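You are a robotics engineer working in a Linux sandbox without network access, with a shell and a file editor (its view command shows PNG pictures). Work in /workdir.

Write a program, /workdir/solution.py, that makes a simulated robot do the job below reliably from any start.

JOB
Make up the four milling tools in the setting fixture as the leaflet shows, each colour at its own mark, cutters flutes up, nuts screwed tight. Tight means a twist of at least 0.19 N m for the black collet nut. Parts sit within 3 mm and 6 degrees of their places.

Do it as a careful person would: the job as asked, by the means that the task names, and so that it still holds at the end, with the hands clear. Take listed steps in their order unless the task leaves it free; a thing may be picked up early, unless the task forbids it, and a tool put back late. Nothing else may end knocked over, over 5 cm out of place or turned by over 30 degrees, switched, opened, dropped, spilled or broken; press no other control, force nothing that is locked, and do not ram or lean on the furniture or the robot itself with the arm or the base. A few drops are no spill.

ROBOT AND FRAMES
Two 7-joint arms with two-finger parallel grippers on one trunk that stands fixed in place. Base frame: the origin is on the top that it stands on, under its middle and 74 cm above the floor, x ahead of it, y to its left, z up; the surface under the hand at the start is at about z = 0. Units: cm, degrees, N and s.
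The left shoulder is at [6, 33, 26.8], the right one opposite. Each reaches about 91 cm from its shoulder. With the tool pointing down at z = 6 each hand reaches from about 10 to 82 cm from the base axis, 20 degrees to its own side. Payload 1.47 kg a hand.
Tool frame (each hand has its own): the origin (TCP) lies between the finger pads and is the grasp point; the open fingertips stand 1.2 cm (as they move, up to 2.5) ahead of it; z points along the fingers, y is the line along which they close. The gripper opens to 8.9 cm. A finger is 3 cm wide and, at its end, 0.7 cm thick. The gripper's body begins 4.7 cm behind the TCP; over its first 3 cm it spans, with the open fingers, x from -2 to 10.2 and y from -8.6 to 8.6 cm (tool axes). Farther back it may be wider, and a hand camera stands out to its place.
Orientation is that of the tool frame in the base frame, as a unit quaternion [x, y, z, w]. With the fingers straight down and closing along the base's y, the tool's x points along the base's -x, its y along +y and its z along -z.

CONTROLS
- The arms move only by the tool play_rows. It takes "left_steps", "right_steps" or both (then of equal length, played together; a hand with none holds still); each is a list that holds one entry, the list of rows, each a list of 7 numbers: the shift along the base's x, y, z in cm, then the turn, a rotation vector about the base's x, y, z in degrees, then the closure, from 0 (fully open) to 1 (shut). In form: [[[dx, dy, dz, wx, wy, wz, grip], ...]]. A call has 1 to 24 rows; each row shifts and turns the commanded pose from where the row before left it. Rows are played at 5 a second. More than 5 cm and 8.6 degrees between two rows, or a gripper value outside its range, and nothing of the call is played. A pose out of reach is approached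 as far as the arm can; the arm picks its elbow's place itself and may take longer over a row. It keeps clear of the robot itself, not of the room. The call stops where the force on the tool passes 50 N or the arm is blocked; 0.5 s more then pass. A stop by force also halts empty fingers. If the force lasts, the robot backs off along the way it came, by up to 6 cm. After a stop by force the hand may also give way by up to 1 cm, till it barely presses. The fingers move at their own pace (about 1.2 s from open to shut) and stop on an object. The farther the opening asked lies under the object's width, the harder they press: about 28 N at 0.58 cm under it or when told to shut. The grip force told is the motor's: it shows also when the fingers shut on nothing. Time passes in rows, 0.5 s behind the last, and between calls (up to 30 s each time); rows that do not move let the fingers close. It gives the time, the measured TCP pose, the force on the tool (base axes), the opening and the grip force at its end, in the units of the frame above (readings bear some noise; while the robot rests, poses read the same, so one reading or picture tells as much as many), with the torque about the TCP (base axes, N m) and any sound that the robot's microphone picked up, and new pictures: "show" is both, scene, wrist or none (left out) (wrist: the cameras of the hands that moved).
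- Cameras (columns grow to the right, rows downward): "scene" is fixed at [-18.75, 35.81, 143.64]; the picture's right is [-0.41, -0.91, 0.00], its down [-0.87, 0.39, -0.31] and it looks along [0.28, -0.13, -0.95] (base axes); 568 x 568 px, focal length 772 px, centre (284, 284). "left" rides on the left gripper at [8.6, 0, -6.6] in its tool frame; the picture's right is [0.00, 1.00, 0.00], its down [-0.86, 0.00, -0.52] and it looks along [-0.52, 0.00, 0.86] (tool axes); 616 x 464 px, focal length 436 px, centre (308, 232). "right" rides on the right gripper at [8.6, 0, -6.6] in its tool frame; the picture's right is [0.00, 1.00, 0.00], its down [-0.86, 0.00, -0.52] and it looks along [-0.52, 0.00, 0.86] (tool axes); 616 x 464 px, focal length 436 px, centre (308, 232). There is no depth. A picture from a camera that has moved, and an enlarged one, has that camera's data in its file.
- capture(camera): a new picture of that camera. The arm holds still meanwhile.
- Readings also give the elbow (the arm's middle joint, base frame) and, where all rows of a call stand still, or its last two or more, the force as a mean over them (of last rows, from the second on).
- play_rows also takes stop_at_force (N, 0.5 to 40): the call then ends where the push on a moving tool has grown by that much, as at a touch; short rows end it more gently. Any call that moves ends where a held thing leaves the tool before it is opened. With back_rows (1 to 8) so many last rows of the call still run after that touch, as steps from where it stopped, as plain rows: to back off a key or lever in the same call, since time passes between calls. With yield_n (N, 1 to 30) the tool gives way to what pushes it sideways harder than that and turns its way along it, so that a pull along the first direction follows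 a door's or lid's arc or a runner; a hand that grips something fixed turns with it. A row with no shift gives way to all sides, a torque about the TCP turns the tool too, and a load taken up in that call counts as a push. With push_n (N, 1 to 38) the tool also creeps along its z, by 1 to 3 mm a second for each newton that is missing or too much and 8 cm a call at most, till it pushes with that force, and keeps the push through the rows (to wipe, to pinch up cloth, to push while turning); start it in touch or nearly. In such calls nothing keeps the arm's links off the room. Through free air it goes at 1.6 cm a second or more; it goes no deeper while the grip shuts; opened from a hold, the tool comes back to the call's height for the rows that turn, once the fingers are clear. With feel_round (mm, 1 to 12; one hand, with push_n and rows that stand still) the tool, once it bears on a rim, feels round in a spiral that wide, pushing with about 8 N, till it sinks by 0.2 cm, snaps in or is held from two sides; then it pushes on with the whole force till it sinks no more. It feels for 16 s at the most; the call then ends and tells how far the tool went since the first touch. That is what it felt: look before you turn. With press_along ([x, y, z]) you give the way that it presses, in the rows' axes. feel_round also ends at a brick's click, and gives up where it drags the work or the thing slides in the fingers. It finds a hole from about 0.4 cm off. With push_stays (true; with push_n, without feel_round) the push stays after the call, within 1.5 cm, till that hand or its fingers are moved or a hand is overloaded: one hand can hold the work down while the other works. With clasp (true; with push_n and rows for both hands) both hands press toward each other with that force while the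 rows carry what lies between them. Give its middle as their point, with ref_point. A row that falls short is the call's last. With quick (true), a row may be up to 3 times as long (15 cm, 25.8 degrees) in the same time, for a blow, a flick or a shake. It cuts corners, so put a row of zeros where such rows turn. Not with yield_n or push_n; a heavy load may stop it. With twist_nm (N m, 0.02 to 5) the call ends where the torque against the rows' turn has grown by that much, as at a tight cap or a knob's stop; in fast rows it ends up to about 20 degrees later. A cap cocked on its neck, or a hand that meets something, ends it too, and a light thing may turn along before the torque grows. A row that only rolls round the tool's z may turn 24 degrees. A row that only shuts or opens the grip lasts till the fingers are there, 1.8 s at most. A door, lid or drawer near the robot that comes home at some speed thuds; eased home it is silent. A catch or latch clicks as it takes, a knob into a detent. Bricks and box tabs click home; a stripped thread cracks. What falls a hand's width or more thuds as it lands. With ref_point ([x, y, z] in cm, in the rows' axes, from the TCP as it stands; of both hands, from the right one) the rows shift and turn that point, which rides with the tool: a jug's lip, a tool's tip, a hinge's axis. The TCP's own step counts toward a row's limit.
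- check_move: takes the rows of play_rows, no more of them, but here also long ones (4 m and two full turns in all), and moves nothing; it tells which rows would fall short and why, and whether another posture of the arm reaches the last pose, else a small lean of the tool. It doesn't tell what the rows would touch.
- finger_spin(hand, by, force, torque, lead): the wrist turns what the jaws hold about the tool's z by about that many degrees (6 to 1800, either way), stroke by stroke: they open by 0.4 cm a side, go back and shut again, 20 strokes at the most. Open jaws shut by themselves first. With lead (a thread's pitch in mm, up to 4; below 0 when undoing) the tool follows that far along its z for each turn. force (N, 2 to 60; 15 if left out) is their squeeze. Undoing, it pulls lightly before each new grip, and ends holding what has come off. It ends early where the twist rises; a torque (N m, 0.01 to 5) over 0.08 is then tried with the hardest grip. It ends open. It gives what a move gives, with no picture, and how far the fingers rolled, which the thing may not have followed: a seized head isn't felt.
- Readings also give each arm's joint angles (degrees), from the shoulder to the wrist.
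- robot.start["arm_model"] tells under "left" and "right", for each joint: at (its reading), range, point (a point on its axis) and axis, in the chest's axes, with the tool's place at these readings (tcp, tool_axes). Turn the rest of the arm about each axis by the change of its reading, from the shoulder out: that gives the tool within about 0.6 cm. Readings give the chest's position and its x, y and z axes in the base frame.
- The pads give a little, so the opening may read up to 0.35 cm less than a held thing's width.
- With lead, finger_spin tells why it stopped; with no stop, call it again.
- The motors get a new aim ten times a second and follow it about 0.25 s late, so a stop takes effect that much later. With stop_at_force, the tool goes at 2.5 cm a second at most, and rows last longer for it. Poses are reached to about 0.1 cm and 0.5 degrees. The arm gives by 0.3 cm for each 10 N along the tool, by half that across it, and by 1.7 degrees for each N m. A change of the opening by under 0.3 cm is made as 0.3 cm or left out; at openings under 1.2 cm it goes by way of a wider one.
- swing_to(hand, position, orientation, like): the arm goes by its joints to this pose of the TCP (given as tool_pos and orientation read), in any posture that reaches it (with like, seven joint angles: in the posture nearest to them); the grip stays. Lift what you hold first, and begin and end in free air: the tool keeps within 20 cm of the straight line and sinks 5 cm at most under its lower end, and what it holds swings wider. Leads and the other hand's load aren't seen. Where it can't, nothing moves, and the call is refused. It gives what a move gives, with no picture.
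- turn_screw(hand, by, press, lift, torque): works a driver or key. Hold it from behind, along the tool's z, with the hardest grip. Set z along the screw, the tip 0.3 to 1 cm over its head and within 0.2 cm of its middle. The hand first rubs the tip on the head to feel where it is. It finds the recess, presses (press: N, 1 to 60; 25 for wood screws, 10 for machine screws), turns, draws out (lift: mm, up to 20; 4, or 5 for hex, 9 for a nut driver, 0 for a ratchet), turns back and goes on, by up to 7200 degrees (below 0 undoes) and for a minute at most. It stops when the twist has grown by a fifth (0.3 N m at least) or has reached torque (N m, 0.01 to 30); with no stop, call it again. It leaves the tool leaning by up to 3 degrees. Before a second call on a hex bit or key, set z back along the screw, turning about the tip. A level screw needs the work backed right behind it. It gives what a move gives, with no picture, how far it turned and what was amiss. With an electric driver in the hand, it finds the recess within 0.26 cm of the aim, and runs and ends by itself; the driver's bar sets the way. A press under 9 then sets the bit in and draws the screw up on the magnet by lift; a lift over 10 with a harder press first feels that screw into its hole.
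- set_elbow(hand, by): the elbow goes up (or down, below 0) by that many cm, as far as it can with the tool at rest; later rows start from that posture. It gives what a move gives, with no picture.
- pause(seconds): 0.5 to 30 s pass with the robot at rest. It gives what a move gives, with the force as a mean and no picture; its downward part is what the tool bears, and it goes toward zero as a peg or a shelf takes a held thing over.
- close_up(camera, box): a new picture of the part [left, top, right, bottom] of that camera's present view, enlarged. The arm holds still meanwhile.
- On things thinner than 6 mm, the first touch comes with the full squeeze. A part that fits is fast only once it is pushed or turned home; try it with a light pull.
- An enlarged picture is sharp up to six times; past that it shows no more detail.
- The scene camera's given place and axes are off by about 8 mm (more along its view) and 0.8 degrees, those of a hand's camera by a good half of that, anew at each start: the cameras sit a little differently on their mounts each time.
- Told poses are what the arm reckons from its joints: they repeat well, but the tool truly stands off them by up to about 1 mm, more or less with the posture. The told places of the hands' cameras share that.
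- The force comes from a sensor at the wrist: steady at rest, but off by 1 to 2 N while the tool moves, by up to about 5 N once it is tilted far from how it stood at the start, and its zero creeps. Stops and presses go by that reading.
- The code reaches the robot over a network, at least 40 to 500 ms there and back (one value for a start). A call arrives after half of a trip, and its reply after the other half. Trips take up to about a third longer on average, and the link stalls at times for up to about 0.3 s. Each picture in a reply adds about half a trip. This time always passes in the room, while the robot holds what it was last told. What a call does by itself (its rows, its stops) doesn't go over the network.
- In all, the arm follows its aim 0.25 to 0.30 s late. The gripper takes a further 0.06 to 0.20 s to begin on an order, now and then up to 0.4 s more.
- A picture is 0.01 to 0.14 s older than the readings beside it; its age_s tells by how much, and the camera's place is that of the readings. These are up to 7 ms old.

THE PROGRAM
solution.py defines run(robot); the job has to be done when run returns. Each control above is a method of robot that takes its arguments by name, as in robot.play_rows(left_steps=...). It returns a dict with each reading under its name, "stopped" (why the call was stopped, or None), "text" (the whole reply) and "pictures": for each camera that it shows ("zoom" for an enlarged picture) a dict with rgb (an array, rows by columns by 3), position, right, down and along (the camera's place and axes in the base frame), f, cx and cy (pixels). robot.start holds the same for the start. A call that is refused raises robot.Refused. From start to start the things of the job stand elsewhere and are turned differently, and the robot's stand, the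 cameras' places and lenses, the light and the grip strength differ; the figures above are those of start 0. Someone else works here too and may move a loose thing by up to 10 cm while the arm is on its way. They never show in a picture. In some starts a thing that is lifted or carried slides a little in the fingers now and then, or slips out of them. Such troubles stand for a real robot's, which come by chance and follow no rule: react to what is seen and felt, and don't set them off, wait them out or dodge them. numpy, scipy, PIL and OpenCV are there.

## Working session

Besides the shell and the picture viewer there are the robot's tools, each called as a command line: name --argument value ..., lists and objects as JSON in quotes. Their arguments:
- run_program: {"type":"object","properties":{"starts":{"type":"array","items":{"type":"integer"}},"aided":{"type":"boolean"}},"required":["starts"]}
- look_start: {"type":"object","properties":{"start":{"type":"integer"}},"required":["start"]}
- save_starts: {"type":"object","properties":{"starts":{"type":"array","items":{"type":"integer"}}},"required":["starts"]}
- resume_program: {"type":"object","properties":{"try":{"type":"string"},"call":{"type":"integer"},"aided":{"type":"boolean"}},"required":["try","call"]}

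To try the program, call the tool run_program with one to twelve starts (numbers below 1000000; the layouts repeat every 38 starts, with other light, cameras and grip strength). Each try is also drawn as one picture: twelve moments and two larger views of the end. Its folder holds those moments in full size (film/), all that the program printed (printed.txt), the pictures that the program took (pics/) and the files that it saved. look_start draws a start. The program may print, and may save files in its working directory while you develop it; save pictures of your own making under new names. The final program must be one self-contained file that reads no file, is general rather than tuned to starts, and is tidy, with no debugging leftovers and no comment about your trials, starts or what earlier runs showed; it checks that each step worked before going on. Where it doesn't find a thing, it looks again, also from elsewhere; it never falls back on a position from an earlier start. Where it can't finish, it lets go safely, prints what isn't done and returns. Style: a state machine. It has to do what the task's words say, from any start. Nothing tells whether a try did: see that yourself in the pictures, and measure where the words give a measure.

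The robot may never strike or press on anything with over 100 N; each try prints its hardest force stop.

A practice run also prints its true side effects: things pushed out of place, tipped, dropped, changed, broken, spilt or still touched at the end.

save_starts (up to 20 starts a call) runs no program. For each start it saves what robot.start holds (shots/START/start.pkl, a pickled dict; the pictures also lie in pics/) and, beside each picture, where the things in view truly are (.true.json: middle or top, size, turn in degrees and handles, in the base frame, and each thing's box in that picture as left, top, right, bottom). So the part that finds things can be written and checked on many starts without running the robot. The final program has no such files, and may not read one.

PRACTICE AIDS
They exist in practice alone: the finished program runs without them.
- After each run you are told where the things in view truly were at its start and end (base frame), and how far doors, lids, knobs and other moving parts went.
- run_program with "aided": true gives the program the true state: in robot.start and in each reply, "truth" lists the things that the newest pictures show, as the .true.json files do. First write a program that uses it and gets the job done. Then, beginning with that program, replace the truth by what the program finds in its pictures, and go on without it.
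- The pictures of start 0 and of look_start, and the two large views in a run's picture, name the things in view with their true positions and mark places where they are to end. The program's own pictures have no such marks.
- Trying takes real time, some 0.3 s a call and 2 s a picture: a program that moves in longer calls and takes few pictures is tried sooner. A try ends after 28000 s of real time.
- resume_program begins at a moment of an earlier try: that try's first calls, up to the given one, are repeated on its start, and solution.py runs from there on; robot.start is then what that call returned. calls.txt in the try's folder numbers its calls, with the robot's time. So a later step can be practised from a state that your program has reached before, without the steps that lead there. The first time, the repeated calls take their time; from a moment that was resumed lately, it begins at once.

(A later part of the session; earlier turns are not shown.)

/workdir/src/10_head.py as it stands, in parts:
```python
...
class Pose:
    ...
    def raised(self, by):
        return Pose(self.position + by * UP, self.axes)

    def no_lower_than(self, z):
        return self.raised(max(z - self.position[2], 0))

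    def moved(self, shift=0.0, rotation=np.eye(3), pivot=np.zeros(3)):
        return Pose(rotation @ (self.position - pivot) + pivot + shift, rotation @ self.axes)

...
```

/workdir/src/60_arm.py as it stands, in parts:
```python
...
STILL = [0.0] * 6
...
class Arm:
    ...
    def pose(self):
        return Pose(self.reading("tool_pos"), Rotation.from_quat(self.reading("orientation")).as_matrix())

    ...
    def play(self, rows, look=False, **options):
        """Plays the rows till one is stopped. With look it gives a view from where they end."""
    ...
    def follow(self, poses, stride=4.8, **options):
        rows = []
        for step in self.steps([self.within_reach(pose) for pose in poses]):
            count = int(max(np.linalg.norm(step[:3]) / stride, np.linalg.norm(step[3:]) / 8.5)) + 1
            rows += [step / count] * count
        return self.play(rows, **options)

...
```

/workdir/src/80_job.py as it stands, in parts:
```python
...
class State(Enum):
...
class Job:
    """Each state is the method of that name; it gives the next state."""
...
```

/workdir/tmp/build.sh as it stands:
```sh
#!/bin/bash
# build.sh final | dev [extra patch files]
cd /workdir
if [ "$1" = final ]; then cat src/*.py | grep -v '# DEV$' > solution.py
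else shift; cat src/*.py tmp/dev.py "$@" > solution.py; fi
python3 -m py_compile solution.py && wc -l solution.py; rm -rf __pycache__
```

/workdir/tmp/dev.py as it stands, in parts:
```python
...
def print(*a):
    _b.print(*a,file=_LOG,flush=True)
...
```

View /workdir/tmp/m.jpg

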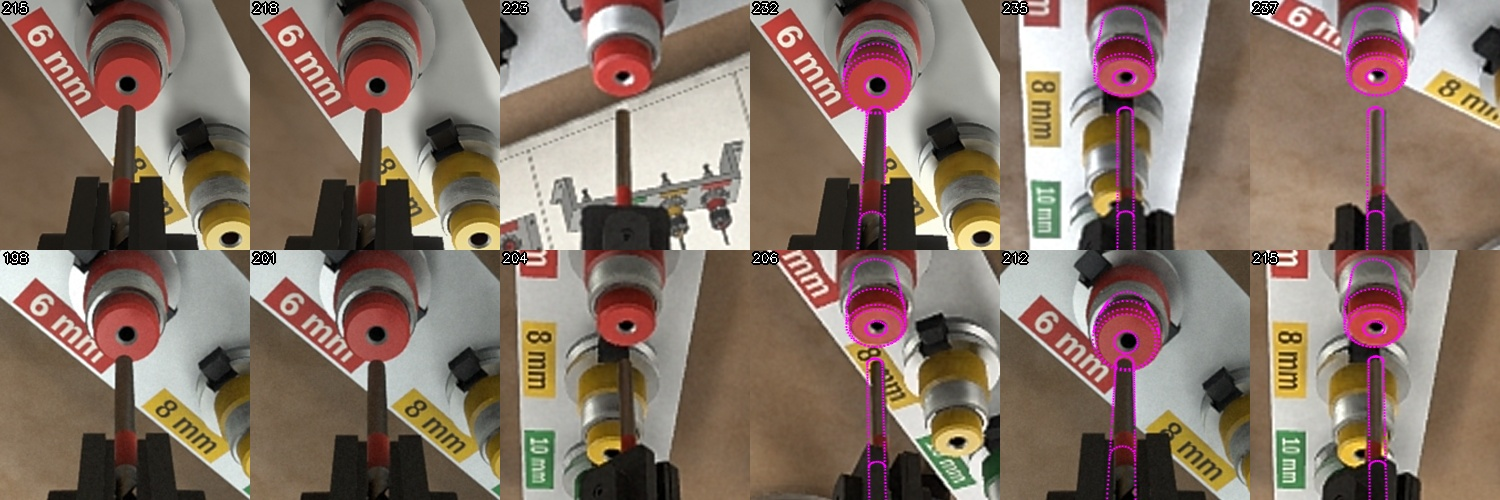

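```bash
cd /workdir/tmp; cat > p_feel.py <<'E'
def survey(s):
    arm=s.arm=s.arms[1]; arm.opening=0.0; home=arm.pose
    def tr():
        T=_SPY.capture(camera='right')['truth']; return [(t['centre'],t['tilt']) for t in T if t['name'] in('red milling cutter','red collet')]
    for mode,dx,dy in [('feel',.1,0),('feel',0,.2),('feel',-.2,0),('feel',0,-.3),('yield',.15,0),('yield',0,-.2),('hard',0,.15),('hard',-.2,0),('feel',.35,0),('feel',0,.4)]:
        h=home.moved(np.array([dx,dy,0]))
        arm.follow([h,h.raised(-2.5)],stride=.25,stop_at_force=5); z0=arm.pose.position[2]; t0=arm.link.latest['time_s']
        if mode=='feel': arm.play([STILL]*2,push_n=8,feel_round=4,press_along=[0,0,-1])
        if mode=='yield': arm.play([STILL]*10,push_n=8,yield_n=1.5,press_along=[0,0,-1])
        if mode=='hard': arm.follow([h.raised(-3.2)],stride=.2,stop_at_force=18)
        r=arm.link.latest
        _b.print(mode,dx,dy,round(z0-home.position[2],2),(arm.pose.position-home.position).round(2),r['right_force'],round(r['time_s']-t0,1),tr(),str(r['stopped'])[:130])
        arm.follow([arm.pose.no_lower_than(home.position[2]),home],stride=1.0)
    return State.DONE
Job.survey=survey
Job.report=lambda s:0
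E
./build.sh dev tmp/p_feel.py; sed -n 217,220p ../runs/028_start168/calls.txt | cut -c1-100
```

```text
2112 solution.py
217 547.1 s play_rows
218 548.7 s play_rows
219 548.9 s check_move
220 554.6 s play_rows
```

resume_program --try "028_start168" --call 218 --aided true

```text
start 168: the program ran to its end; ended at 674 s after 40 calls; force stops 0; side effects: tool cutter red is still touched; picture: runs/029_start168/film.png
truly, at the start (base frame, cm): red tool holder middle [26.8, 23.5, 6.8], turned -49.0 degrees; red collet middle [33.9, -46.8, 2.3], turned -88.0 degrees; red milling cutter middle [46.6, -57.3, 4.8], turned -77.0 degrees; yellow tool holder middle [18.1, 21.1, 6.8], turned -114.0 degrees; yellow collet middle [34.3, -57.6, 2.3], turned -88.0 degrees; yellow milling cutter middle [44.2, -46.8, 4.8], turned -77.0 degrees; green tool holder middle [29.2, 14.8, 6.8], turned -4.0 degrees; green collet middle [33.7, -41.4, 2.3], turned -88.0 degrees; green milling cutter middle [45.4, -52.1, 4.8], turned -77.0 degrees; blue tool holder middle [20.6, 12.4, 6.8], turned -64.0 degrees; blue collet middle [34.1, -52.2, 2.3], turned -88.0 degrees; blue milling cutter middle [43.0, -41.6, 4.8], turned -77.0 degrees; black collet nut middle [16.9, -27.2, 1.3], turned 58.0 degrees; black collet nut middle [25.7, -42.7, 1.3], turned 98.0 degrees; black collet nut middle [22.0, -59.8, 1.3], turned 85.0 degrees; holder stand middle [23.7, 17.9, 3.9], turned -74.0 degrees
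truly, at the end (base frame, cm): red tool holder middle [29.0, -1.4, 6.8], turned -89.0 degrees; red collet middle [29.1, -1.4, 12.3], turned 1.0 degrees; red milling cutter middle [28.6, -2.1, 20.1], turned 24.0 degrees; yellow tool holder middle [29.0, -10.5, 6.8], turned -89.0 degrees; yellow collet middle [29.1, -10.5, 12.3], turned 0.0 degrees; yellow milling cutter middle [44.2, -46.8, 4.8], turned -77.0 degrees; green tool holder middle [29.0, -19.5, 6.8], turned -90.0 degrees; green collet middle [29.1, -19.5, 12.3], turned -45.0 degrees; blue tool holder middle [29.0, -28.5, 6.8], turned -89.0 degrees; blue collet middle [29.1, -28.5, 12.3], turned -43.0 degrees; blue milling cutter middle [43.0, -41.5, 4.8], turned -77.0 degrees; black collet nut middle [16.9, -27.2, 1.3], turned 58.0 degrees; black collet nut middle [25.7, -42.7, 1.3], turned 98.0 degrees; black collet nut middle [22.0, -59.8, 1.3], turned 85.0 degrees; holder stand middle [23.7, 17.9, 3.9], turned -74.0 degrees; leaflet middle [53.1, -10.9, 13.3], turned -88.0 degrees
feel 0.1 0 -2.59 [ 0.19  0.06 -5.25] [-0.8, -1.0, 10.6] 18.6 [([29.1, -1.6, 12.3], 2), ([29.1, -1.5, 14.6], 2)] None
feel 0 0.2 -1.77 [ 0.06  0.07 -5.19] [-0.5, 0.3, 1.4] 5.8 [([29.0, -1.5, 12.3], 1), ([29.0, -1.5, 14.6], 2)] stopped in row 2 (right hand): it sank and bears again, or is held from two sides; the commanded pose is now the measured one
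feel -0.2 0 -1.81 [ 0.28  0.31 -5.27] [0.0, 0.2, 1.4] 16.8 [([29.1, -1.5, 12.4], 5), ([29.2, -1.3, 14.6], 5)] stopped in row 2 (right hand): it sank and bears again, or is held from two sides; the commanded pose is now the measured one
feel 0 -0.3 -1.89 [-0.16 -1.37 -7.07] [-0.1, 0.4, 1.4] 10.8 [([29.0, -1.4, 12.3], 0), ([28.6, -3.3, 12.9], 14)] stopped in row 2 (right hand): it sank and bears again, or is held from two sides; the commanded pose is now the measured one
yield 0.15 0 -1.95 [ 0.29  0.09 -1.99] [-0.7, 0.3, 7.6] 2.6 [([29.0, -1.4, 12.3], 0), ([29.1, -1.7, 17.9], 12)] None
yield 0 -0.2 -2.56 [ 0.05 -0.28 -3.24] [-0.7, -0.7, 7.2] 2.6 [([29.0, -1.4, 12.3], 0), ([28.8, -2.1, 16.7], 15)] None
hard 0 0.15 -2.17 [-0.03  0.11 -3.11] [-1.3, -1.8, 1.8] 1.8 [([29.0, -1.4, 12.3], 0), ([28.7, -1.8, 16.9], 18)] None
hard -0.2 0 -2.6 [-0.24  0.08 -3.17] [-0.3, 0.5, 0.4] 1.4 [([29.0, -1.4, 12.3], 0), ([28.5, -1.8, 16.8], 18)] None
feel 0.35 0 -2.55 [ 0.04 -0.86 -6.96] [-0.3, 0.2, 1.4] 7.4 [([29.0, -1.4, 12.3], 0), ([28.6, -3.2, 13.2], 29)] stopped in row 2 (right hand): it sank and bears again, or is held from two sides; the commanded pose is now the measured one
feel 0 0.4 -2.55 [-0.8  -0.38 -6.98] [-0.4, 0.6, 0.8] 7.3 [([29.1, -1.4, 12.3], 0), ([27.6, -2.7, 13.2], 33)] stopped in row 2 (right hand): it sank and bears again, or is held from two sides; the commanded pose is now the measured one
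REAL 204 CPU 1
```

```bash
cd /workdir; ls; wc -l src/*.py; cat tmp/build.sh; cat src/10_head.py src/20_parts.py
```

```text
pics
runs
shots
solution.py
src
start0
tmp
  168 src/10_head.py
  161 src/20_parts.py
  424 src/30_vision.py
  172 src/40_bench.py
  138 src/50_stock.py
  254 src/60_arm.py
  284 src/70_plan.py
  437 src/80_job.py
 2038 total
#!/bin/bash
# build.sh final | dev [extra patch files]
cd /workdir
if [ "$1" = final ]; then cat src/*.py | grep -v '# DEV$' > solution.py
else shift; cat src/*.py tmp/dev.py "$@" > solution.py; fi
python3 -m py_compile solution.py && wc -l solution.py; rm -rf __pycache__
"""Makes up four milling tools in the setting fixture, in the leaflet's order:
holders, collets, cutters, nuts.

Every part is a body of revolution that is found by fitting its outline to the
pictures of the hand cameras; those are first calibrated on the fixture.
Units are cm, degrees, N and N m; poses are in the base frame unless noted.
"""
from collections import Counter
from contextlib import suppress
from copy import copy
from dataclasses import dataclass, replace
from enum import Enum, auto
from functools import cache, cached_property
from itertools import combinations, product

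import cv2
import numpy as np
from scipy.optimize import least_squares
from scipy.spatial.transform import Rotation

UP = np.array([0.0, 0.0, 1.0])


class Trouble(Exception):
    """A step did not work as it should."""


class PartLost(Trouble):
    """The part is not where it was believed to be."""


# ---------------------------------------------------------------- geometry

def wrap(angle, period=360.0):
    return (angle + period / 2) % period - period / 2


def unit(v):
    return v / np.maximum(np.linalg.norm(v, axis=-1, keepdims=True), 1e-9)


def heading(v):
    return np.degrees(np.arctan2(v[1], v[0]))


def direction(angle):
    a = np.radians(angle)
    return np.stack([np.cos(a), np.sin(a), np.zeros_like(a)], axis=-1)


def angle_between(a, b):
    return np.degrees(np.arctan2(np.linalg.norm(np.cross(a, b)), a @ b))


def flat_distance(a, b):
    return np.hypot(a[0] - b[0], a[1] - b[1])


def turn(vector):
    """The matrix of a rotation vector."""
    return cv2.Rodrigues(np.radians(np.asarray(vector, float)))[0]


def turn_vector(matrix):
    return Rotation.from_matrix(matrix).as_rotvec(degrees=True)


def turn_onto(a, b):
    """The least rotation that takes direction a to direction b."""
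    return turn(unit(np.cross(a, b)) * angle_between(a, b))


def tool_axes(yaw, pitch=0.0, bank=0.0):
    """Fingers down with the camera's side toward yaw; pitch swings the fingertips to that side and bank across it."""
    return turn([0, 0, yaw]) @ turn([180 + bank, 0, 0]) @ turn([0, pitch, 0])


def attitude(axes):
    """Yaw, pitch and bank of a tool."""
    yaw, bank = wrap(heading(axes[:, 1]) + 90), angle_between(axes[:, 1], UP) - 90
    fingers = tool_axes(yaw, 0.0, bank).T @ axes[:, 2]
    return yaw, np.degrees(np.arctan2(fingers[0], fingers[2])), bank


def box_points(xs, ys, zs, spacing=np.inf):
    """A grid of points that fills a box; by default only its corners."""
    ticks = [np.linspace(a, b, 2 + int(abs(b - a) / spacing)) for a, b in (xs, ys, zs)]
    return np.array(list(product(*ticks)))


@dataclass(frozen=True, eq=False)
class Pose:
    """The place and the axes of a tool frame."""
    position: np.ndarray
    axes: np.ndarray

    def raised(self, by):
        return Pose(self.position + by * UP, self.axes)

    def no_lower_than(self, z):
        return self.raised(max(z - self.position[2], 0))

    def moved(self, shift=0.0, rotation=np.eye(3), pivot=np.zeros(3)):
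        return Pose(rotation @ (self.position - pivot) + pivot + shift, rotation @ self.axes)

    def to_base(self, part):
        return part.moved(self.position, self.axes)

    def to_tool(self, part):
        return part.moved(-self.position, self.axes.T, self.position)


# ---------------------------------------------------------------- the hand

FULL_OPENING = 8.9
PINCH = np.array([0.0, 0.0, 1.9])       # about where the pads hold a part
RUN_IN = 8.0                            # how far the hand goes along its fingers to get under something
CAMERA_PLACE = np.array([8.63, 0.0, -6.63])
CAMERA_AXES = turn([0, -31.15, 0]) @ turn([0, 0, 90])


def fingertip_lead(opening):
    """How far the fingertips stand ahead of the TCP."""
    return np.interp(opening, [0, 2.5, 4.2, 6.0, 7.5, FULL_OPENING], [2.5, 2.5, 2.4, 2.15, 1.75, 1.2])


def finger_boxes(opening):
    """Pad, finger, joint and link of both fingers as (x, y, z) ranges in the tool frame."""
    half, tip = opening / 2, fingertip_lead(opening)
    return [((-wide, wide), (side * half, side * (half + thick)), (-4.7, tip - short)) for side in (-1, 1)
            for wide, thick, short in ((1.5, 0.7, 0.0), (0.9, 1.4, 1.1), (1.5, 2.0, 3.7), (0.8, 3.5, 4.8))]


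def body_boxes(opening):
    """The same for knuckles, gripper body, the box on its back, camera, bracket and wrist."""
    knuckle = np.interp(opening, [0, 3.7, 6.2, FULL_OPENING], [5.3, 6.9, 7.9, 8.6])
    return [((-0.8, 0.8), (-knuckle, knuckle), (-8.5, fingertip_lead(opening) - 6.0)),
            ((-2.3, 2.3), (-5.3, 5.3), (-7.7, -4.7)), ((-3.6, 3.6), (-5.2, 5.2), (-14, -7.7)),
            ((-6, -3), (-1.7, 1.7), (-12.2, -7.9)), ((7.1, 11.3), (-2.3, 2.3), (-10, -6.0)),
            ((3.6, 8), (-0.9, 0.9), (-12.6, -9.2)), ((-4, 4), (-4, 5.4), (-21, -14)), ((-5, 5), (-5, 5), (-29, -21))]


def hand_boxes(opening):
    return finger_boxes(opening) + body_boxes(opening)


def clearances(pose, boxes, obstacles):
    """How far each box of the hand stays from the bench and from the obstacles, each a post up to its point.

    A box and a post are as far apart as their widest gap along a direction that could separate them.
    """
    boxes = np.array(boxes, float)
    centres, halves = pose.position + boxes.mean(axis=2) @ pose.axes.T, np.ptp(boxes, axis=2) / 2
    low, high = centres.min(axis=0) - 10, centres.max(axis=0) + [10, 10, np.inf]
    near = obstacles[((obstacles > low) & (obstacles < high)).all(axis=1)]
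    level = direction(heading(pose.axes) + 90)
    ways = np.vstack([-UP, level, -level, -(pose.axes * np.where(pose.axes[2] < 0, -1, 1)).T])
    reaches = centres @ ways.T + halves @ abs(ways @ pose.axes).T
    gaps = ((ways @ near.T)[:, None] - reaches.T[..., None]).max(axis=0)
    return np.minimum(-reaches[:, 0], gaps.min(axis=1, initial=10.0))


def passing_gaps(pose, boxes, points):
    """How far each box of the hand stays from the points while it comes to the pose along its fingers."""
    boxes, local = np.array(boxes, float)[:, None], (points - pose.position) @ pose.axes
    boxes[..., 2, 0] -= RUN_IN
    local = local[(abs(local[:, :2]) < 15).all(axis=1)]
    return np.maximum(boxes[..., 0] - local, local - boxes[..., 1]).max(axis=2).min(axis=1, initial=10.0)


# ---------------------------------------------------------------- the parts

COLOURS = ("red", "yellow", "green", "blue")
KINDS = ("holder", "collet", "cutter", "nut")
SHANK = {"red": 0.6, "yellow": 0.8, "green": 1.0, "blue": 1.2}
SLOT_WIDTH = 1.55
NOTCH_EDGE = ((8.6, 2.0), (8.6, 2.15), (8.6, 2.3), (8.6, 2.42), (7.7, 2.25), (7.64, 2.31), (7.58, 2.37), (7.52, 2.43))


@dataclass(frozen=True)
class Shape:
    """A body of revolution. Heights count from its foot."""
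    profile: tuple      # (height, radius) from the foot to the top
    painted: tuple      # the heights between which it bears its colour
    bores: tuple        # radii of the openings in its foot and in its top
    hold: float         # height at which it is gripped when it stands
    holds: tuple        # and when it has fallen; by the first it can be put in at once
    stored: float       # z of the foot in its stand or block
    rack: float         # z of the top of that stand or block
    seated: float       # z of the foot when it has been put in; a nut then rests on the thread
    entry: float        # z of the top of what it goes into or over
    caught: float       # z of the foot under which it is sure to stay in

    @property
    def length(self):
        return self.profile[-1][0]

    @property
    def radius(self):
        return max(r for _, r in self.profile)

    @cached_property
    def balance(self):
        """The height of its centre of mass."""
        heights = np.linspace(0, self.length, 60)
        return np.average(heights, weights=self.radius_at(heights) ** 2)

    @cached_property
    def width(self):
        return 2 * self.radius_at(self.hold)

    def radius_at(self, height):
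        heights, radii = np.array(self.profile).T
        return np.interp(height, heights + np.arange(len(heights)) * 1e-5, radii, left=0, right=0)


@cache
def shape_of(kind, colour):
    if kind == "holder":
        profile = ((0, 0.4), (0.25, 0.62), (0.75, 0.62), (1.0, 0.45), (1.8, 0.45), (1.8, 0.8), (2.15, 0.8),
                   (2.15, 0.9), (7.0, 1.58), (7.0, 2.5), (7.45, 2.5), (7.8, 2.15), (8.15, 2.5), (8.6, 2.5),
                   (8.6, 1.8), (10.3, 1.8), (10.4, 1.6), (11.85, 1.6), (12.0, 1.5))
        return Shape(profile, (8.6, 10.4), (0.0, 1.35), 9.5, (7.9, 10.6, 5.2), 0.8, 7.8, 0.8, 9.0, 3.6)
    if kind == "nut":
        profile = ((0, 2.0), (0.06, 2.1), (2.25, 2.1), (2.6, 1.82))
        return Shape(profile, (0, 2.6), (1.76, 0.95), 1.3, (1.3,), 0.0, 0.0, 12.15, 18.6, 13.6)
    radius = SHANK[colour] / 2
    if kind == "collet":
        profile = ((0, 0.8), (0.13, 0.95), (2.3, 1.24), (3.25, 1.24), (3.4, 1.1))
        return Shape(profile, (2.3, 3.4), (radius, radius + 0.14), 2.7, (3.3, 1.7), 0.58, 1.8, 10.65, 12.8, 11.8)
    profile = ((0, radius - 0.12), (0.11, radius), (4.0, radius), (5.3, radius), (8.0, radius))
    return Shape(profile, (4.0, 5.3), (0.0, 0.0), 6.0, (6.0, 7.6, 4.0, 2.0, 0.4), 0.8, 2.8, 10.6, 14.0, 12.6)


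@dataclass(frozen=True, eq=False)
class Part:
    """A part at a pose."""
    kind: str
    colour: str
    foot: np.ndarray
    axis: np.ndarray
    slot: np.ndarray = None     # points along the drive slots of a holder
    floor: float = 0.0          # z of what it stands in or lies on

    def __str__(self):
        return f"{self.colour} {self.kind}"

    @cached_property
    def shape(self):
        return shape_of(self.kind, self.colour)

    @property
    def middle(self):
        """The middle of the painted stretch."""
        return self.at(np.mean(self.shape.painted))

    @cached_property
    def tilt(self):
        return angle_between(self.axis, UP)

    @property
    def standing(self):
        return self.tilt < 12

    @cached_property
    def cloud(self):
        """Points all over its surface."""
        heights = np.arange(0.8, self.shape.length - 0.5, 1.2)
        return self.rings([*self.shape.profile, *zip(heights, self.shape.radius_at(heights))], 10).reshape(-1, 3)

    def at(self, height):
        return self.foot + np.multiply.outer(height, self.axis)

    def moved(self, shift=0.0, rotation=np.eye(3), pivot=np.zeros(3)):
        slot = None if self.slot is None else rotation @ self.slot
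        return replace(self, foot=rotation @ (self.foot - pivot) + pivot + shift, axis=rotation @ self.axis, slot=slot)

    def across(self, toward):
        """Two axes square to its own, the first on the side of the given point."""
        second = unit(np.cross(self.axis, toward - self.foot + 1e-6))
        return np.cross(second, self.axis), second

    def rings(self, profile, count):
        first, second = self.across(self.foot + [0.6, 0.7, 0.3])
        spokes = direction(np.arange(count) * 360 / count)[:, :2] @ np.array([first, second])
        return np.array([self.at(height) + radius * spokes for height, radius in profile])

    def hides(self, points, eye):
        """For each point, whether this part stands between it and the eye."""
        steps = np.geomspace(0.06, 12, 48)
        way = points[:, None] + unit(eye - points)[:, None] * steps[:, None] - self.foot
        height = way @ self.axis
        radius = np.sqrt(np.maximum((way ** 2).sum(-1) - height ** 2, 0))
        inner = np.minimum(self.shape.radius_at(height - 0.01), self.shape.radius_at(height + 0.01))
        return (radius < inner - 0.012).any(axis=1)

    def outline(self, eye):
        """Points and tangents of the rims and flanks that the eye sees."""
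        shape = self.shape
        first, second = self.across(eye)
        away, above = (eye - self.foot) @ first, (eye - self.foot) @ self.axis
        points, tangents = [], []
        for height, radius in (*shape.profile, *zip((0, shape.length), shape.bores)):
            if radius > 0:
                spokes = direction(np.linspace(0, 360, 20 + int(radius * 20), endpoint=False))[:, :2]
                points.append(self.at(height) + radius * spokes @ np.array([first, second]))
                tangents.append(spokes @ np.array([second, -first]))
        for (h0, r0), (h1, r1) in zip(shape.profile, shape.profile[1:]):
            slope = (r1 - r0) / max(h1 - h0, 1e-6)
            cosine = (r0 + slope * (above - h0)) / max(away, 1e-6)
            if h1 - h0 > 0.6 and abs(cosine) < 0.95:
                heights = np.arange(h0 + 0.15, h1 - 0.1, 0.15)
                for side in (-1, 1):
                    spoke = cosine * first + side * np.sqrt(1 - cosine ** 2) * second
                    points.append(self.at(heights) + np.outer(r0 + slope * (heights - h0), spoke))
                    tangents.append(np.tile(self.axis + slope * spoke, (len(heights), 1)))
        points, tangents = np.vstack(points), np.vstack(tangents)
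        seen = ~self.hides(points, eye)
        if self.kind == "cutter":
            seen &= abs((points - self.foot) @ self.axis - shape.painted[0]) > 0.001    # that rim of the band is blurred
        return points[seen], tangents[seen]


def upright(kind, colour, place, z, floor):
    return Part(kind, colour, np.array([place[0], place[1], z], float), UP, floor=floor)


def on_bench(part):
    return part.moved(-part.cloud[:, 2].min() * UP)
```

```bash
cd /workdir; cat src/80_job.py
```

```text
# ---------------------------------------------------------------- the state machine

TIGHT = 0.28            # the twist that a nut has to bear; the job asks for 0.19
MOST_TRIES = 10         # with one part
AIMS = ((0, 0), (0, 0), (0.25, 0), (-0.25, 0), (0, 0.25), (0, -0.25))


class State(Enum):
    SURVEY = auto()
    CHOOSE = auto()
    SEARCH = auto()
    APPROACH = auto()
    GRASP = auto()
    CARRY = auto()
    LAY_DOWN = auto()
    INSPECT = auto()
    INSERT = auto()
    RELEASE = auto()
    SCREW = auto()
    RECOVER = auto()
    FINISH = auto()
    DONE = auto()


class Job:
    """Each state is the method of that name; it gives the next state."""

    def __init__(self, robot):
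        link = Link(robot)
        self.arms = [Arm(link, "left"), Arm(link, "right")]
        self.arm = self.arms[0]         # the one at work; the other is parked
        self.bench = Bench()
        self.kind = self.colour = None  # the step at hand
        self.plan = self.view = self.aims = None
        self.last_seen = {}             # step -> where its part has gone out of sight
        self.tries, self.failed = Counter(), []
        self.tight, self.jammed = set(), set()

    @property
    def step(self):
        return self.kind, self.colour

    @property
    def grip(self):
        return self.plan.grip

    @property
    def seat(self):
        return seat(self.arm.fixture, *self.step)

    # ------------------------------------------------------------ moving and looking

    def travel(self, goal, look=False):
        return self.arm.travel(goal, self.bench.obstacles(berth=BERTH), look)

    def park(self):
        self.arm.park(self.bench.obstacles(berth=BERTH))

    def use(self, arm):
        """Makes that arm the one at work, in a posture that is fit to start from."""
        if arm is not self.arm or arm.twisted:
            self.park()
            self.arm = arm

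    def look_around(self, target, distance, rolls, pitch=0.0, helper=None, most=9):
        """Views of the target from those sides that the arm at work, or else its helper, can get to."""
        arm, views = helper or self.arm, []
        arm.opening = FULL_OPENING
        near, wide = (np.vstack([self.bench.obstacles(berth=berth), *[self.arm.cloud()] * bool(helper)]) for berth in (0, BERTH))
        for roll in rolls if helper else sorted(rolls, reverse=bool(arm.polar()[3] > 0)):
            pose = vantage(target, distance, arm.azimuth(target) + roll, pitch)
            if len(views) < most and arm.cost(pose, FULL_OPENING, near) < 2 and arm.can_follow(thinned(arm.route(pose, wide))):
                with suppress(Trouble):
                    views.append(arm.travel(pose, wide, look=True))
        if helper:
            helper.park(wide)
        return views

    def find_fixture(self):
        for x, y in product((33.0, 48.0), (0.0, 25.0, -15.0)):
            fixture, _ = find_marks(self.travel(Pose(np.array([x, y, HIGH]), tool_axes(0.0, 12.0)), look=True))
            if fixture:
                return fixture
        raise Trouble("the fixture was not found")

    def calibrate_arm(self, views):
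        arm, fixture = self.arm, self.bench.fixture
        for distance in (21.0, 26.0):
            views = views + self.look_around(fixture.origin, distance, (-110, 0, 110))
            arm.fixture, share = calibrate(arm.camera, views, fixture)
            print(" calibration", arm.name, arm.fixture, share, arm.camera.mount.round(2), arm.camera.gains.round(2))  # DEV
            if share > 0.5:
                return
        raise Trouble(f"the {arm.name} camera does not show the fixture clearly")

    def arms_for(self, place):
        """Both arms, first the one that is better placed to look there."""
        return sorted(self.arms, key=lambda arm: abs(flat_distance(place, arm.base) - 38) - 8 * (arm is self.arm))

    def candidates(self):
        return [part for part in self.bench.loose if (part.kind, part.colour) == (self.kind, self.seat.colour)]

    def height_over_seat(self, views):
        """How far over its seat the views show the part at hand, if they show it upright at its station."""
        others = [part for part in self.bench.stack(self.colour) if part.kind != self.kind]
        shifts = np.pad(box_points((-0.1, 0.1), (-0.1, 0.1), (-0.7 if self.kind == "nut" else -0.2, 1.6), 0.1), ((0, 0), (0, 3)))
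        alike, found = best_motion(views, self.seat, shifts, others)
        found = fit_part(views, found, (0.1, 0.1, 0.1, 3, 3, 3), others=others)
        print(" seated", found, round(alike, 2), (found.middle - self.seat.middle).round(2), round(found.tilt, 1))  # DEV
        return found.foot[2] - self.seat.foot[2] if alike > 0.38 and found.tilt < 5 else np.inf

    def note_if_seated(self, views):
        """Takes the step as done if the views show its part in place."""
        if self.height_over_seat(views) < (0.6 if self.kind == "cutter" else 0.25):
            self.bench.fitted[self.step] = self.seat
            self.last_seen.pop(self.step, None)
        return self.step in self.bench.fitted

    def leads(self, origin):
        """Looks over the bench from the origin outward, and yields the places that are worth a closer look."""
        sought = self.seat
        tried = [origin] if origin[2] < PLATE_TOP else [sought.middle] if flat_distance(origin, sought.foot) < 4 else []
        yield from tried
        spots = [origin, *self.bench.fixture.to_base(list(product((-12, 14), (-50, -25, 0, 25, 50), [0])))]
        for spot in sorted(spots, key=lambda spot: flat_distance(spot, origin)):
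            views = []
            for arm in self.arms_for(spot):
                if len(views) < 2:
                    self.use(arm)
                    views += self.look_around(spot * [1, 1, 0], 42.0, (-100, -35, 35, 100), 10.0)
            if views:
                self.bench.leaflet = find_leaflet(views, self.bench.fixture, self.bench.leaflet)
            traces = self.bench.traces(views, sought.kind, sought.colour)
            traces.sort(key=lambda trace: flat_distance(trace[1], origin) / 25 - trace[0])
            print(" leads", spot.round(), *["%.1f@%.0f,%.0f,%.0f" % (a, *b) for a, b in traces[:8]])  # DEV
            for _, point in traces[:12]:
                if all(np.linalg.norm(point - other) > 3 for other in tried):
                    tried.append(point)
                    yield point

    def examine(self, point):
        """Looks closely at a place; tells whether the part at hand was found there."""
        bench, sought, views = self.bench, self.seat, []
        for arm, (pitch, rolls) in product(self.arms_for(point), ((0, (-120, -40, 40, 120)), (22, (-140, -80, 0, 80, 140)))):
            self.use(arm)
            views += self.look_around(point, 26.0, rolls, pitch)
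            if len(views) < 2:
                continue
            if flat_distance(point, sought.foot) < 3 and self.note_if_seated(views):
                return True
            blinded = bench.unexplained(views)
            near = [place for support, place in sightings(blinded, sought.kind, sought.colour)
                    if support > 1.4 and np.linalg.norm(place - point) < 6]
            if near and bench.add_if_shown(blinded, find_pose(blinded, sought.kind, sought.colour, near[0])):
                return True
            if len(views) > (5 if near else 3):
                break
        return False

    def make_plan(self, part):
        """The best plan for the part that the robot can follow, if there is one. Its arm is then at work."""
        planner = Planner(self.arms, self.bench, part, self.colour)
        plans, resorts = planner.direct(part), [(10, False), (45, True)]
        shunned = [plan for plan in self.failed if flat_distance(plan.grip.part.foot, part.foot) < 2]

        def cost(plan):
            return plan.cost + sum(plan.kinship(other) for other in shunned)

        for _ in range(40):
            while resorts and min(map(cost, plans), default=np.inf) > resorts[0][0]:
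                plans += planner.stopovers(thorough=resorts.pop(0)[1])
            if not plans:
                break
            plan = min(plans, key=cost)
            self.use(plan.arm)
            if self.arm.can_follow(planner.rehearsal(plan)):
                print(" plan", part, part.foot.round(2), round(part.tilt), part.floor, self.arm.name, "cost %.1f hold %.1f w %.1f" % (plan.cost, plan.grip.hold, plan.grip.width), np.round(attitude(plan.grip.axes)), np.round(attitude(plan.put)), plan.stopover and plan.stopover.middle.round())  # DEV
                return plan
            print(" rejected", plan.arm.name, round(plan.cost, 1), np.round(attitude(plan.grip.axes)), np.round(attitude(plan.put)), bool(plan.stopover))  # DEV
            plans.remove(plan)
            shunned.append(plan)
        return None

    def locate(self, views, reach):
        """Takes the true place of the part at hand from close views. One that has fallen may be hidden from them."""
        part = self.grip.part
        alike, guess = best_motion(views, part, level_shifts(reach if part.standing else 0.4))
        print(" locate", part, round(alike, 2), (guess.foot - part.foot).round(2))  # DEV
        if alike > PRESENT:
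            found = fit_part(views, guess, (0.5, 0.5, 0.04, 0.3, 0.3, 1.0))
            self.bench.forget(part)
            self.bench.loose.append(found if part.slot is None else find_slot(views, found))
            self.plan = replace(self.plan, grip=replace(self.grip, part=self.bench.loose[-1]))
        elif part.standing:
            raise Trouble(f"the {part} is no longer where it was")

    def let_go(self, clear_of):
        """Opens the fingers and lifts them over that height; gives a view from there."""
        arm = self.arm
        arm.held = None
        arm.grip(min(arm.width + 2.0, FULL_OPENING))
        return arm.go(arm.pose.no_lower_than(clear_of + 5.5), stride=2.0, look=True)

    def set_down(self, pose, place):
        """Lowers the hand toward the pose till the held part touches its place, and lets go of it."""
        self.arm.follow([pose.raised(-0.3)], stride=0.3, stop_at_force=4)
        self.last_seen[self.step] = place.middle
        self.let_go(place.cloud[:, 2].max())

    # ------------------------------------------------------------ the states

    def survey(self):
        """Finds fixture, leaflet and parts, and calibrates both cameras."""
        for self.arm in sorted(self.arms, key=lambda arm: -arm.side * arm.pose.position[1]):
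            self.arm.go(self.arm.pose.no_lower_than(HIGH))
            self.park()
        bench, views, far = self.bench, [], {}
        bench.fixture = self.find_fixture()
        for arm in self.arms:
            self.use(arm)
            far[arm] = [self.travel(vantage(bench.fixture.origin, 40.0, 0.0, 10.0), look=True)]
            side = np.array([34.0, bench.fixture.origin[1] + 35.0 * arm.side, 0.0])
            views += far[arm] + self.look_around(side, 48.0, (-120, -40, 40, 120))
        bench.leaflet = find_leaflet(views, bench.fixture)
        for arm in reversed(self.arms):
            self.use(arm)
            self.calibrate_arm(far[arm])
        for view in views:
            view.refresh()
        bench.fixture = self.arm.fixture
        bench.leaflet = find_leaflet(views, bench.fixture)
        for kind in KINDS:
            bench.take_stock(views, kind)
        return State.CHOOSE

    def choose(self):
        """Takes up the next step of the leaflet that is still open."""
        for self.kind, self.colour in product(KINDS, COLOURS):
            ready = len(self.bench.stack(self.colour)) == KINDS.index(self.kind)
            slack = self.kind == "nut" and self.step in self.bench.fitted and self.colour not in self.tight
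            if (ready or slack) and self.tries[self.step] < MOST_TRIES:
                self.tries[self.step] += 1
                if slack:
                    return State.SCREW
                return State.APPROACH if self.candidates() and self.step not in self.last_seen else State.SEARCH
        return State.FINISH

    def search(self):
        """Looks for the part, first where it was last and then all over the bench."""
        origin = self.last_seen.pop(self.step, self.seat.middle)
        if any(self.examine(point) for point in self.leads(origin)) or self.candidates():
            return State.CHOOSE if self.step in self.bench.fitted else State.APPROACH
        self.tries[self.step] += MOST_TRIES // 2
        raise Trouble(f"the {self.seat} is nowhere to be seen")

    def approach(self):
        """Plans the transfer, goes over the part and looks at it."""
        for part in sorted(self.candidates(), key=lambda part: (part.standing, flat_distance(part.foot, self.seat.foot))):
            self.plan = self.make_plan(part)
            if self.plan:
                self.arm.opening = self.grip.opening
                self.view = self.travel(self.grip.over, look=True)
                self.locate([self.view], 2.0)
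                return State.GRASP
        self.plan = None
        self.tries[self.step] += MOST_TRIES // 2
        raise Trouble(f"no hand can take the {self.seat} to its place")

    def grasp(self):
        arm = self.arm
        view = arm.go(self.grip.over, self.grip.pose.raised(0.2), stride=0.5, stop_at_force=8, look=True)
        self.locate([self.view, view], 0.5)
        part = self.grip.part
        arm.go(self.grip.pose)
        arm.grip(0.0)
        if not least_width(part) < arm.width < self.grip.width + 0.5:
            raise Trouble(f"the fingers did not close on the {part}")
        arm.held = self.grip.held.moved((self.grip.pose.position - arm.pose.position) @ arm.pose.axes * [1, 0, 1])
        self.bench.forget(part)
        way = arm.pose.raised(0.5), self.grip.over if self.grip.aslant else arm.pose.raised(0.5 + lift_out(part))
        arm.go(*[pose.moved(self.bench.way_out(part)) for pose in way], stride=0.5, stop_at_force=20)
        return State.CARRY

    def carry(self):
        """Takes the part over its place, and sees whether it is still held as it was gripped."""
        self.view = self.travel(self.plan.hover(self.arm.held, self.plan.stopover or self.seat), look=True)
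        if self.plan.stopover:
            return State.LAY_DOWN
        self.aims = list(AIMS)
        alike = likeness(self.view, self.view.pose.to_base(self.arm.held))[0]
        print(" firm", round(alike, 2))  # DEV
        return State.INSERT if self.grip.part.standing and alike > 0.45 else State.INSPECT

    def lay_down(self):
        self.set_down(bring(self.plan.put, self.arm.held, self.plan.stopover), self.plan.stopover)
        return State.CHOOSE

    def inspect(self):
        """The other hand looks from the side at how the part is held."""
        arm = self.arm
        helper, target = self.arms[arm is self.arms[0]], arm.pose.to_base(arm.held).at(self.grip.hold / 2)

        def insight(roll):
            _, across, ahead = direction(helper.azimuth(target) + roll) @ arm.pose.axes
            return abs(across) + ahead

        rolls = sorted(range(-150, 151, 30), key=insight, reverse=True)
        views = self.look_around(target, 36.0, rolls, -20.0, helper, most=2)
        arm.check_hold()
        arm.held = find_held([self.view, *views], arm.held, self.grip.hold)
        self.travel(self.plan.hover(arm.held, self.seat))
        return State.INSERT

    def insert(self):
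        """Lowers the part till it touches. If it has not gone in by then, lifts it again."""
        arm, goal = self.arm, self.seat
        aim = tool_axes(attitude(self.plan.put)[0])[:, :2] @ self.aims.pop(0)
        hover = self.plan.hover(arm.held, goal).moved(aim)
        arm.follow([hover, hover.raised(-HOVER - 0.5)], stride=0.25, stop_at_force=5)
        if not arm.stopped:
            arm.follow([hover.raised(-plunge(goal) - 0.5)], stride=0.45, stop_at_force=5)
        touched = arm.stopped
        arm.check_hold()
        print(" proud", round(arm.pose.to_base(arm.held).foot[2] - goal.foot[2], 2), bool(touched))  # DEV
        if touched and arm.pose.to_base(arm.held).foot[2] < goal.shape.caught:
            return State.RELEASE
        self.view = arm.go(hover, stride=1.0, look=True)
        if not self.aims:
            raise Trouble(f"the {goal} does not go in")
        return State.INSPECT

    def release(self):
        """Lets go of the part and makes sure that it is home."""
        self.last_seen[self.step] = self.seat.middle
        view = self.let_go(max(part.cloud[:, 2].max() for part in (self.seat, *self.bench.stack(self.colour))))
        if not self.note_if_seated([view]):
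            raise PartLost(f"the {self.seat} is not seen in its place")
        return State.CHOOSE

    def screw(self):
        """Turns the nut on, stroke by stroke, till it bears the twist."""
        sweeps = {arm: free_sweep(arm, self.bench, self.colour) for arm in self.arms}
        self.use(min(self.arms, key=lambda arm: sweeps[arm][0] + (arm is not self.arm)))
        arm, (_, low, high) = self.arm, sweeps[self.arm]
        nut, turned = self.seat, 0.0

        def on_nut(roll):
            sunk = min(turned / 360 * THREAD_PITCH, THREAD_DEPTH)
            return Grip(nut, nut.shape.hold, arm.azimuth(nut.foot) + roll).pose.raised(-sunk)

        def take_hold(roll):
            """Grips the nut anew at that roll; gives the twist that the wrist reads unloaded."""
            arm.grip(nut.shape.width + 1.0)
            arm.roll_by(roll - arm.polar()[3])
            arm.go(on_nut(roll))
            zero = arm.reading("ft_torque")[2]
            arm.grip(0.0)
            if abs(arm.width - nut.shape.width) > 0.35:
                del self.bench.fitted[self.step]
                raise PartLost("the fingers did not close on the nut")
            return zero

        def pull_tight():
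            zero = take_hold(max(arm.polar()[3], low + 60))
            arm.roll_by(-36, pace=3.0, twist_nm=TIGHT, push_n=3)
            for _ in range(6):
                arm.roll_by(-4, pace=3.0)
                if arm.reading("ft_torque")[2] - zero >= TIGHT:
                    return True
            return False

        arm.opening = nut.shape.width + 2.0
        self.travel(on_nut(high).raised(8.0))
        arm.go(on_nut(high), stride=0.5, stop_at_force=8)
        for _ in range(2 * (self.colour in self.jammed)):      # back off, so that the thread can take anew
            take_hold(low)
            arm.roll_by(high - low, push_n=1)
        while True:
            take_hold(high)
            turned += max(-arm.roll_by(low - high, push_n=3, twist_nm=0.15), 200 if arm.stopped else 50)
            if arm.stopped and pull_tight():
                break
            if turned > 1800:
                raise Trouble("the nut turns without getting tight")
        print(" tight", round(turned), arm.reading("ft_torque")[2])  # DEV
        if self.height_over_seat([self.let_go(nut.shape.entry)]) > -THREAD_DEPTH / 2:
            self.jammed.add(self.colour)
            raise Trouble("the nut is not seen to be down on the collet")
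        self.tight.add(self.colour)
        return State.CHOOSE

    def recover(self):
        """Frees the hand after a step that went wrong; a part that it still holds goes back to where it was."""
        arm = self.arm
        if arm.held:
            self.travel(self.grip.pose.raised(lift_out(self.grip.part) + HOVER))
            self.set_down(self.grip.pose, self.grip.part)
        else:
            self.let_go(min(arm.pose.position[2] + 2.0, 20.0))
        return State.CHOOSE

    def finish(self):
        self.park()
        return State.DONE

    def after(self, state, trouble):
        """The state that follows on a trouble."""
        print(f"{state.name.lower()}: {trouble}")
        if isinstance(trouble, PartLost):
            self.last_seen.setdefault(self.step, self.arm.pose.position)
        elif self.plan and state in (State.APPROACH, State.GRASP, State.CARRY, State.INSPECT, State.INSERT):
            self.failed.append(self.plan)
            self.bench.forget(self.grip.part)
            self.last_seen[self.step] = self.grip.part.middle
        if state is State.RECOVER:
            self.arm.held = None
        return {State.SURVEY: State.FINISH, State.RECOVER: State.CHOOSE, State.FINISH: State.DONE}.get(state, State.RECOVER)

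    def report(self):
        undone = [f"{colour} {kind} not fitted" for kind, colour in product(KINDS, COLOURS)
                  if (kind, colour) not in self.bench.fitted]
        undone += [f"{colour} nut not tight" for colour in COLOURS if colour not in self.tight]
        print("Not done: " + ", ".join(undone) if undone else "All four tools are made up.")


def run(robot):
    job, state = Job(robot), State.SURVEY
    while state is not State.DONE:
        try:
            print(" STATE", state.name, job.kind, job.colour)  # DEV
            state = getattr(job, state.name.lower())()
        except (Trouble, robot.Refused) as trouble:
            state = job.after(state, trouble)
    job.report()
```

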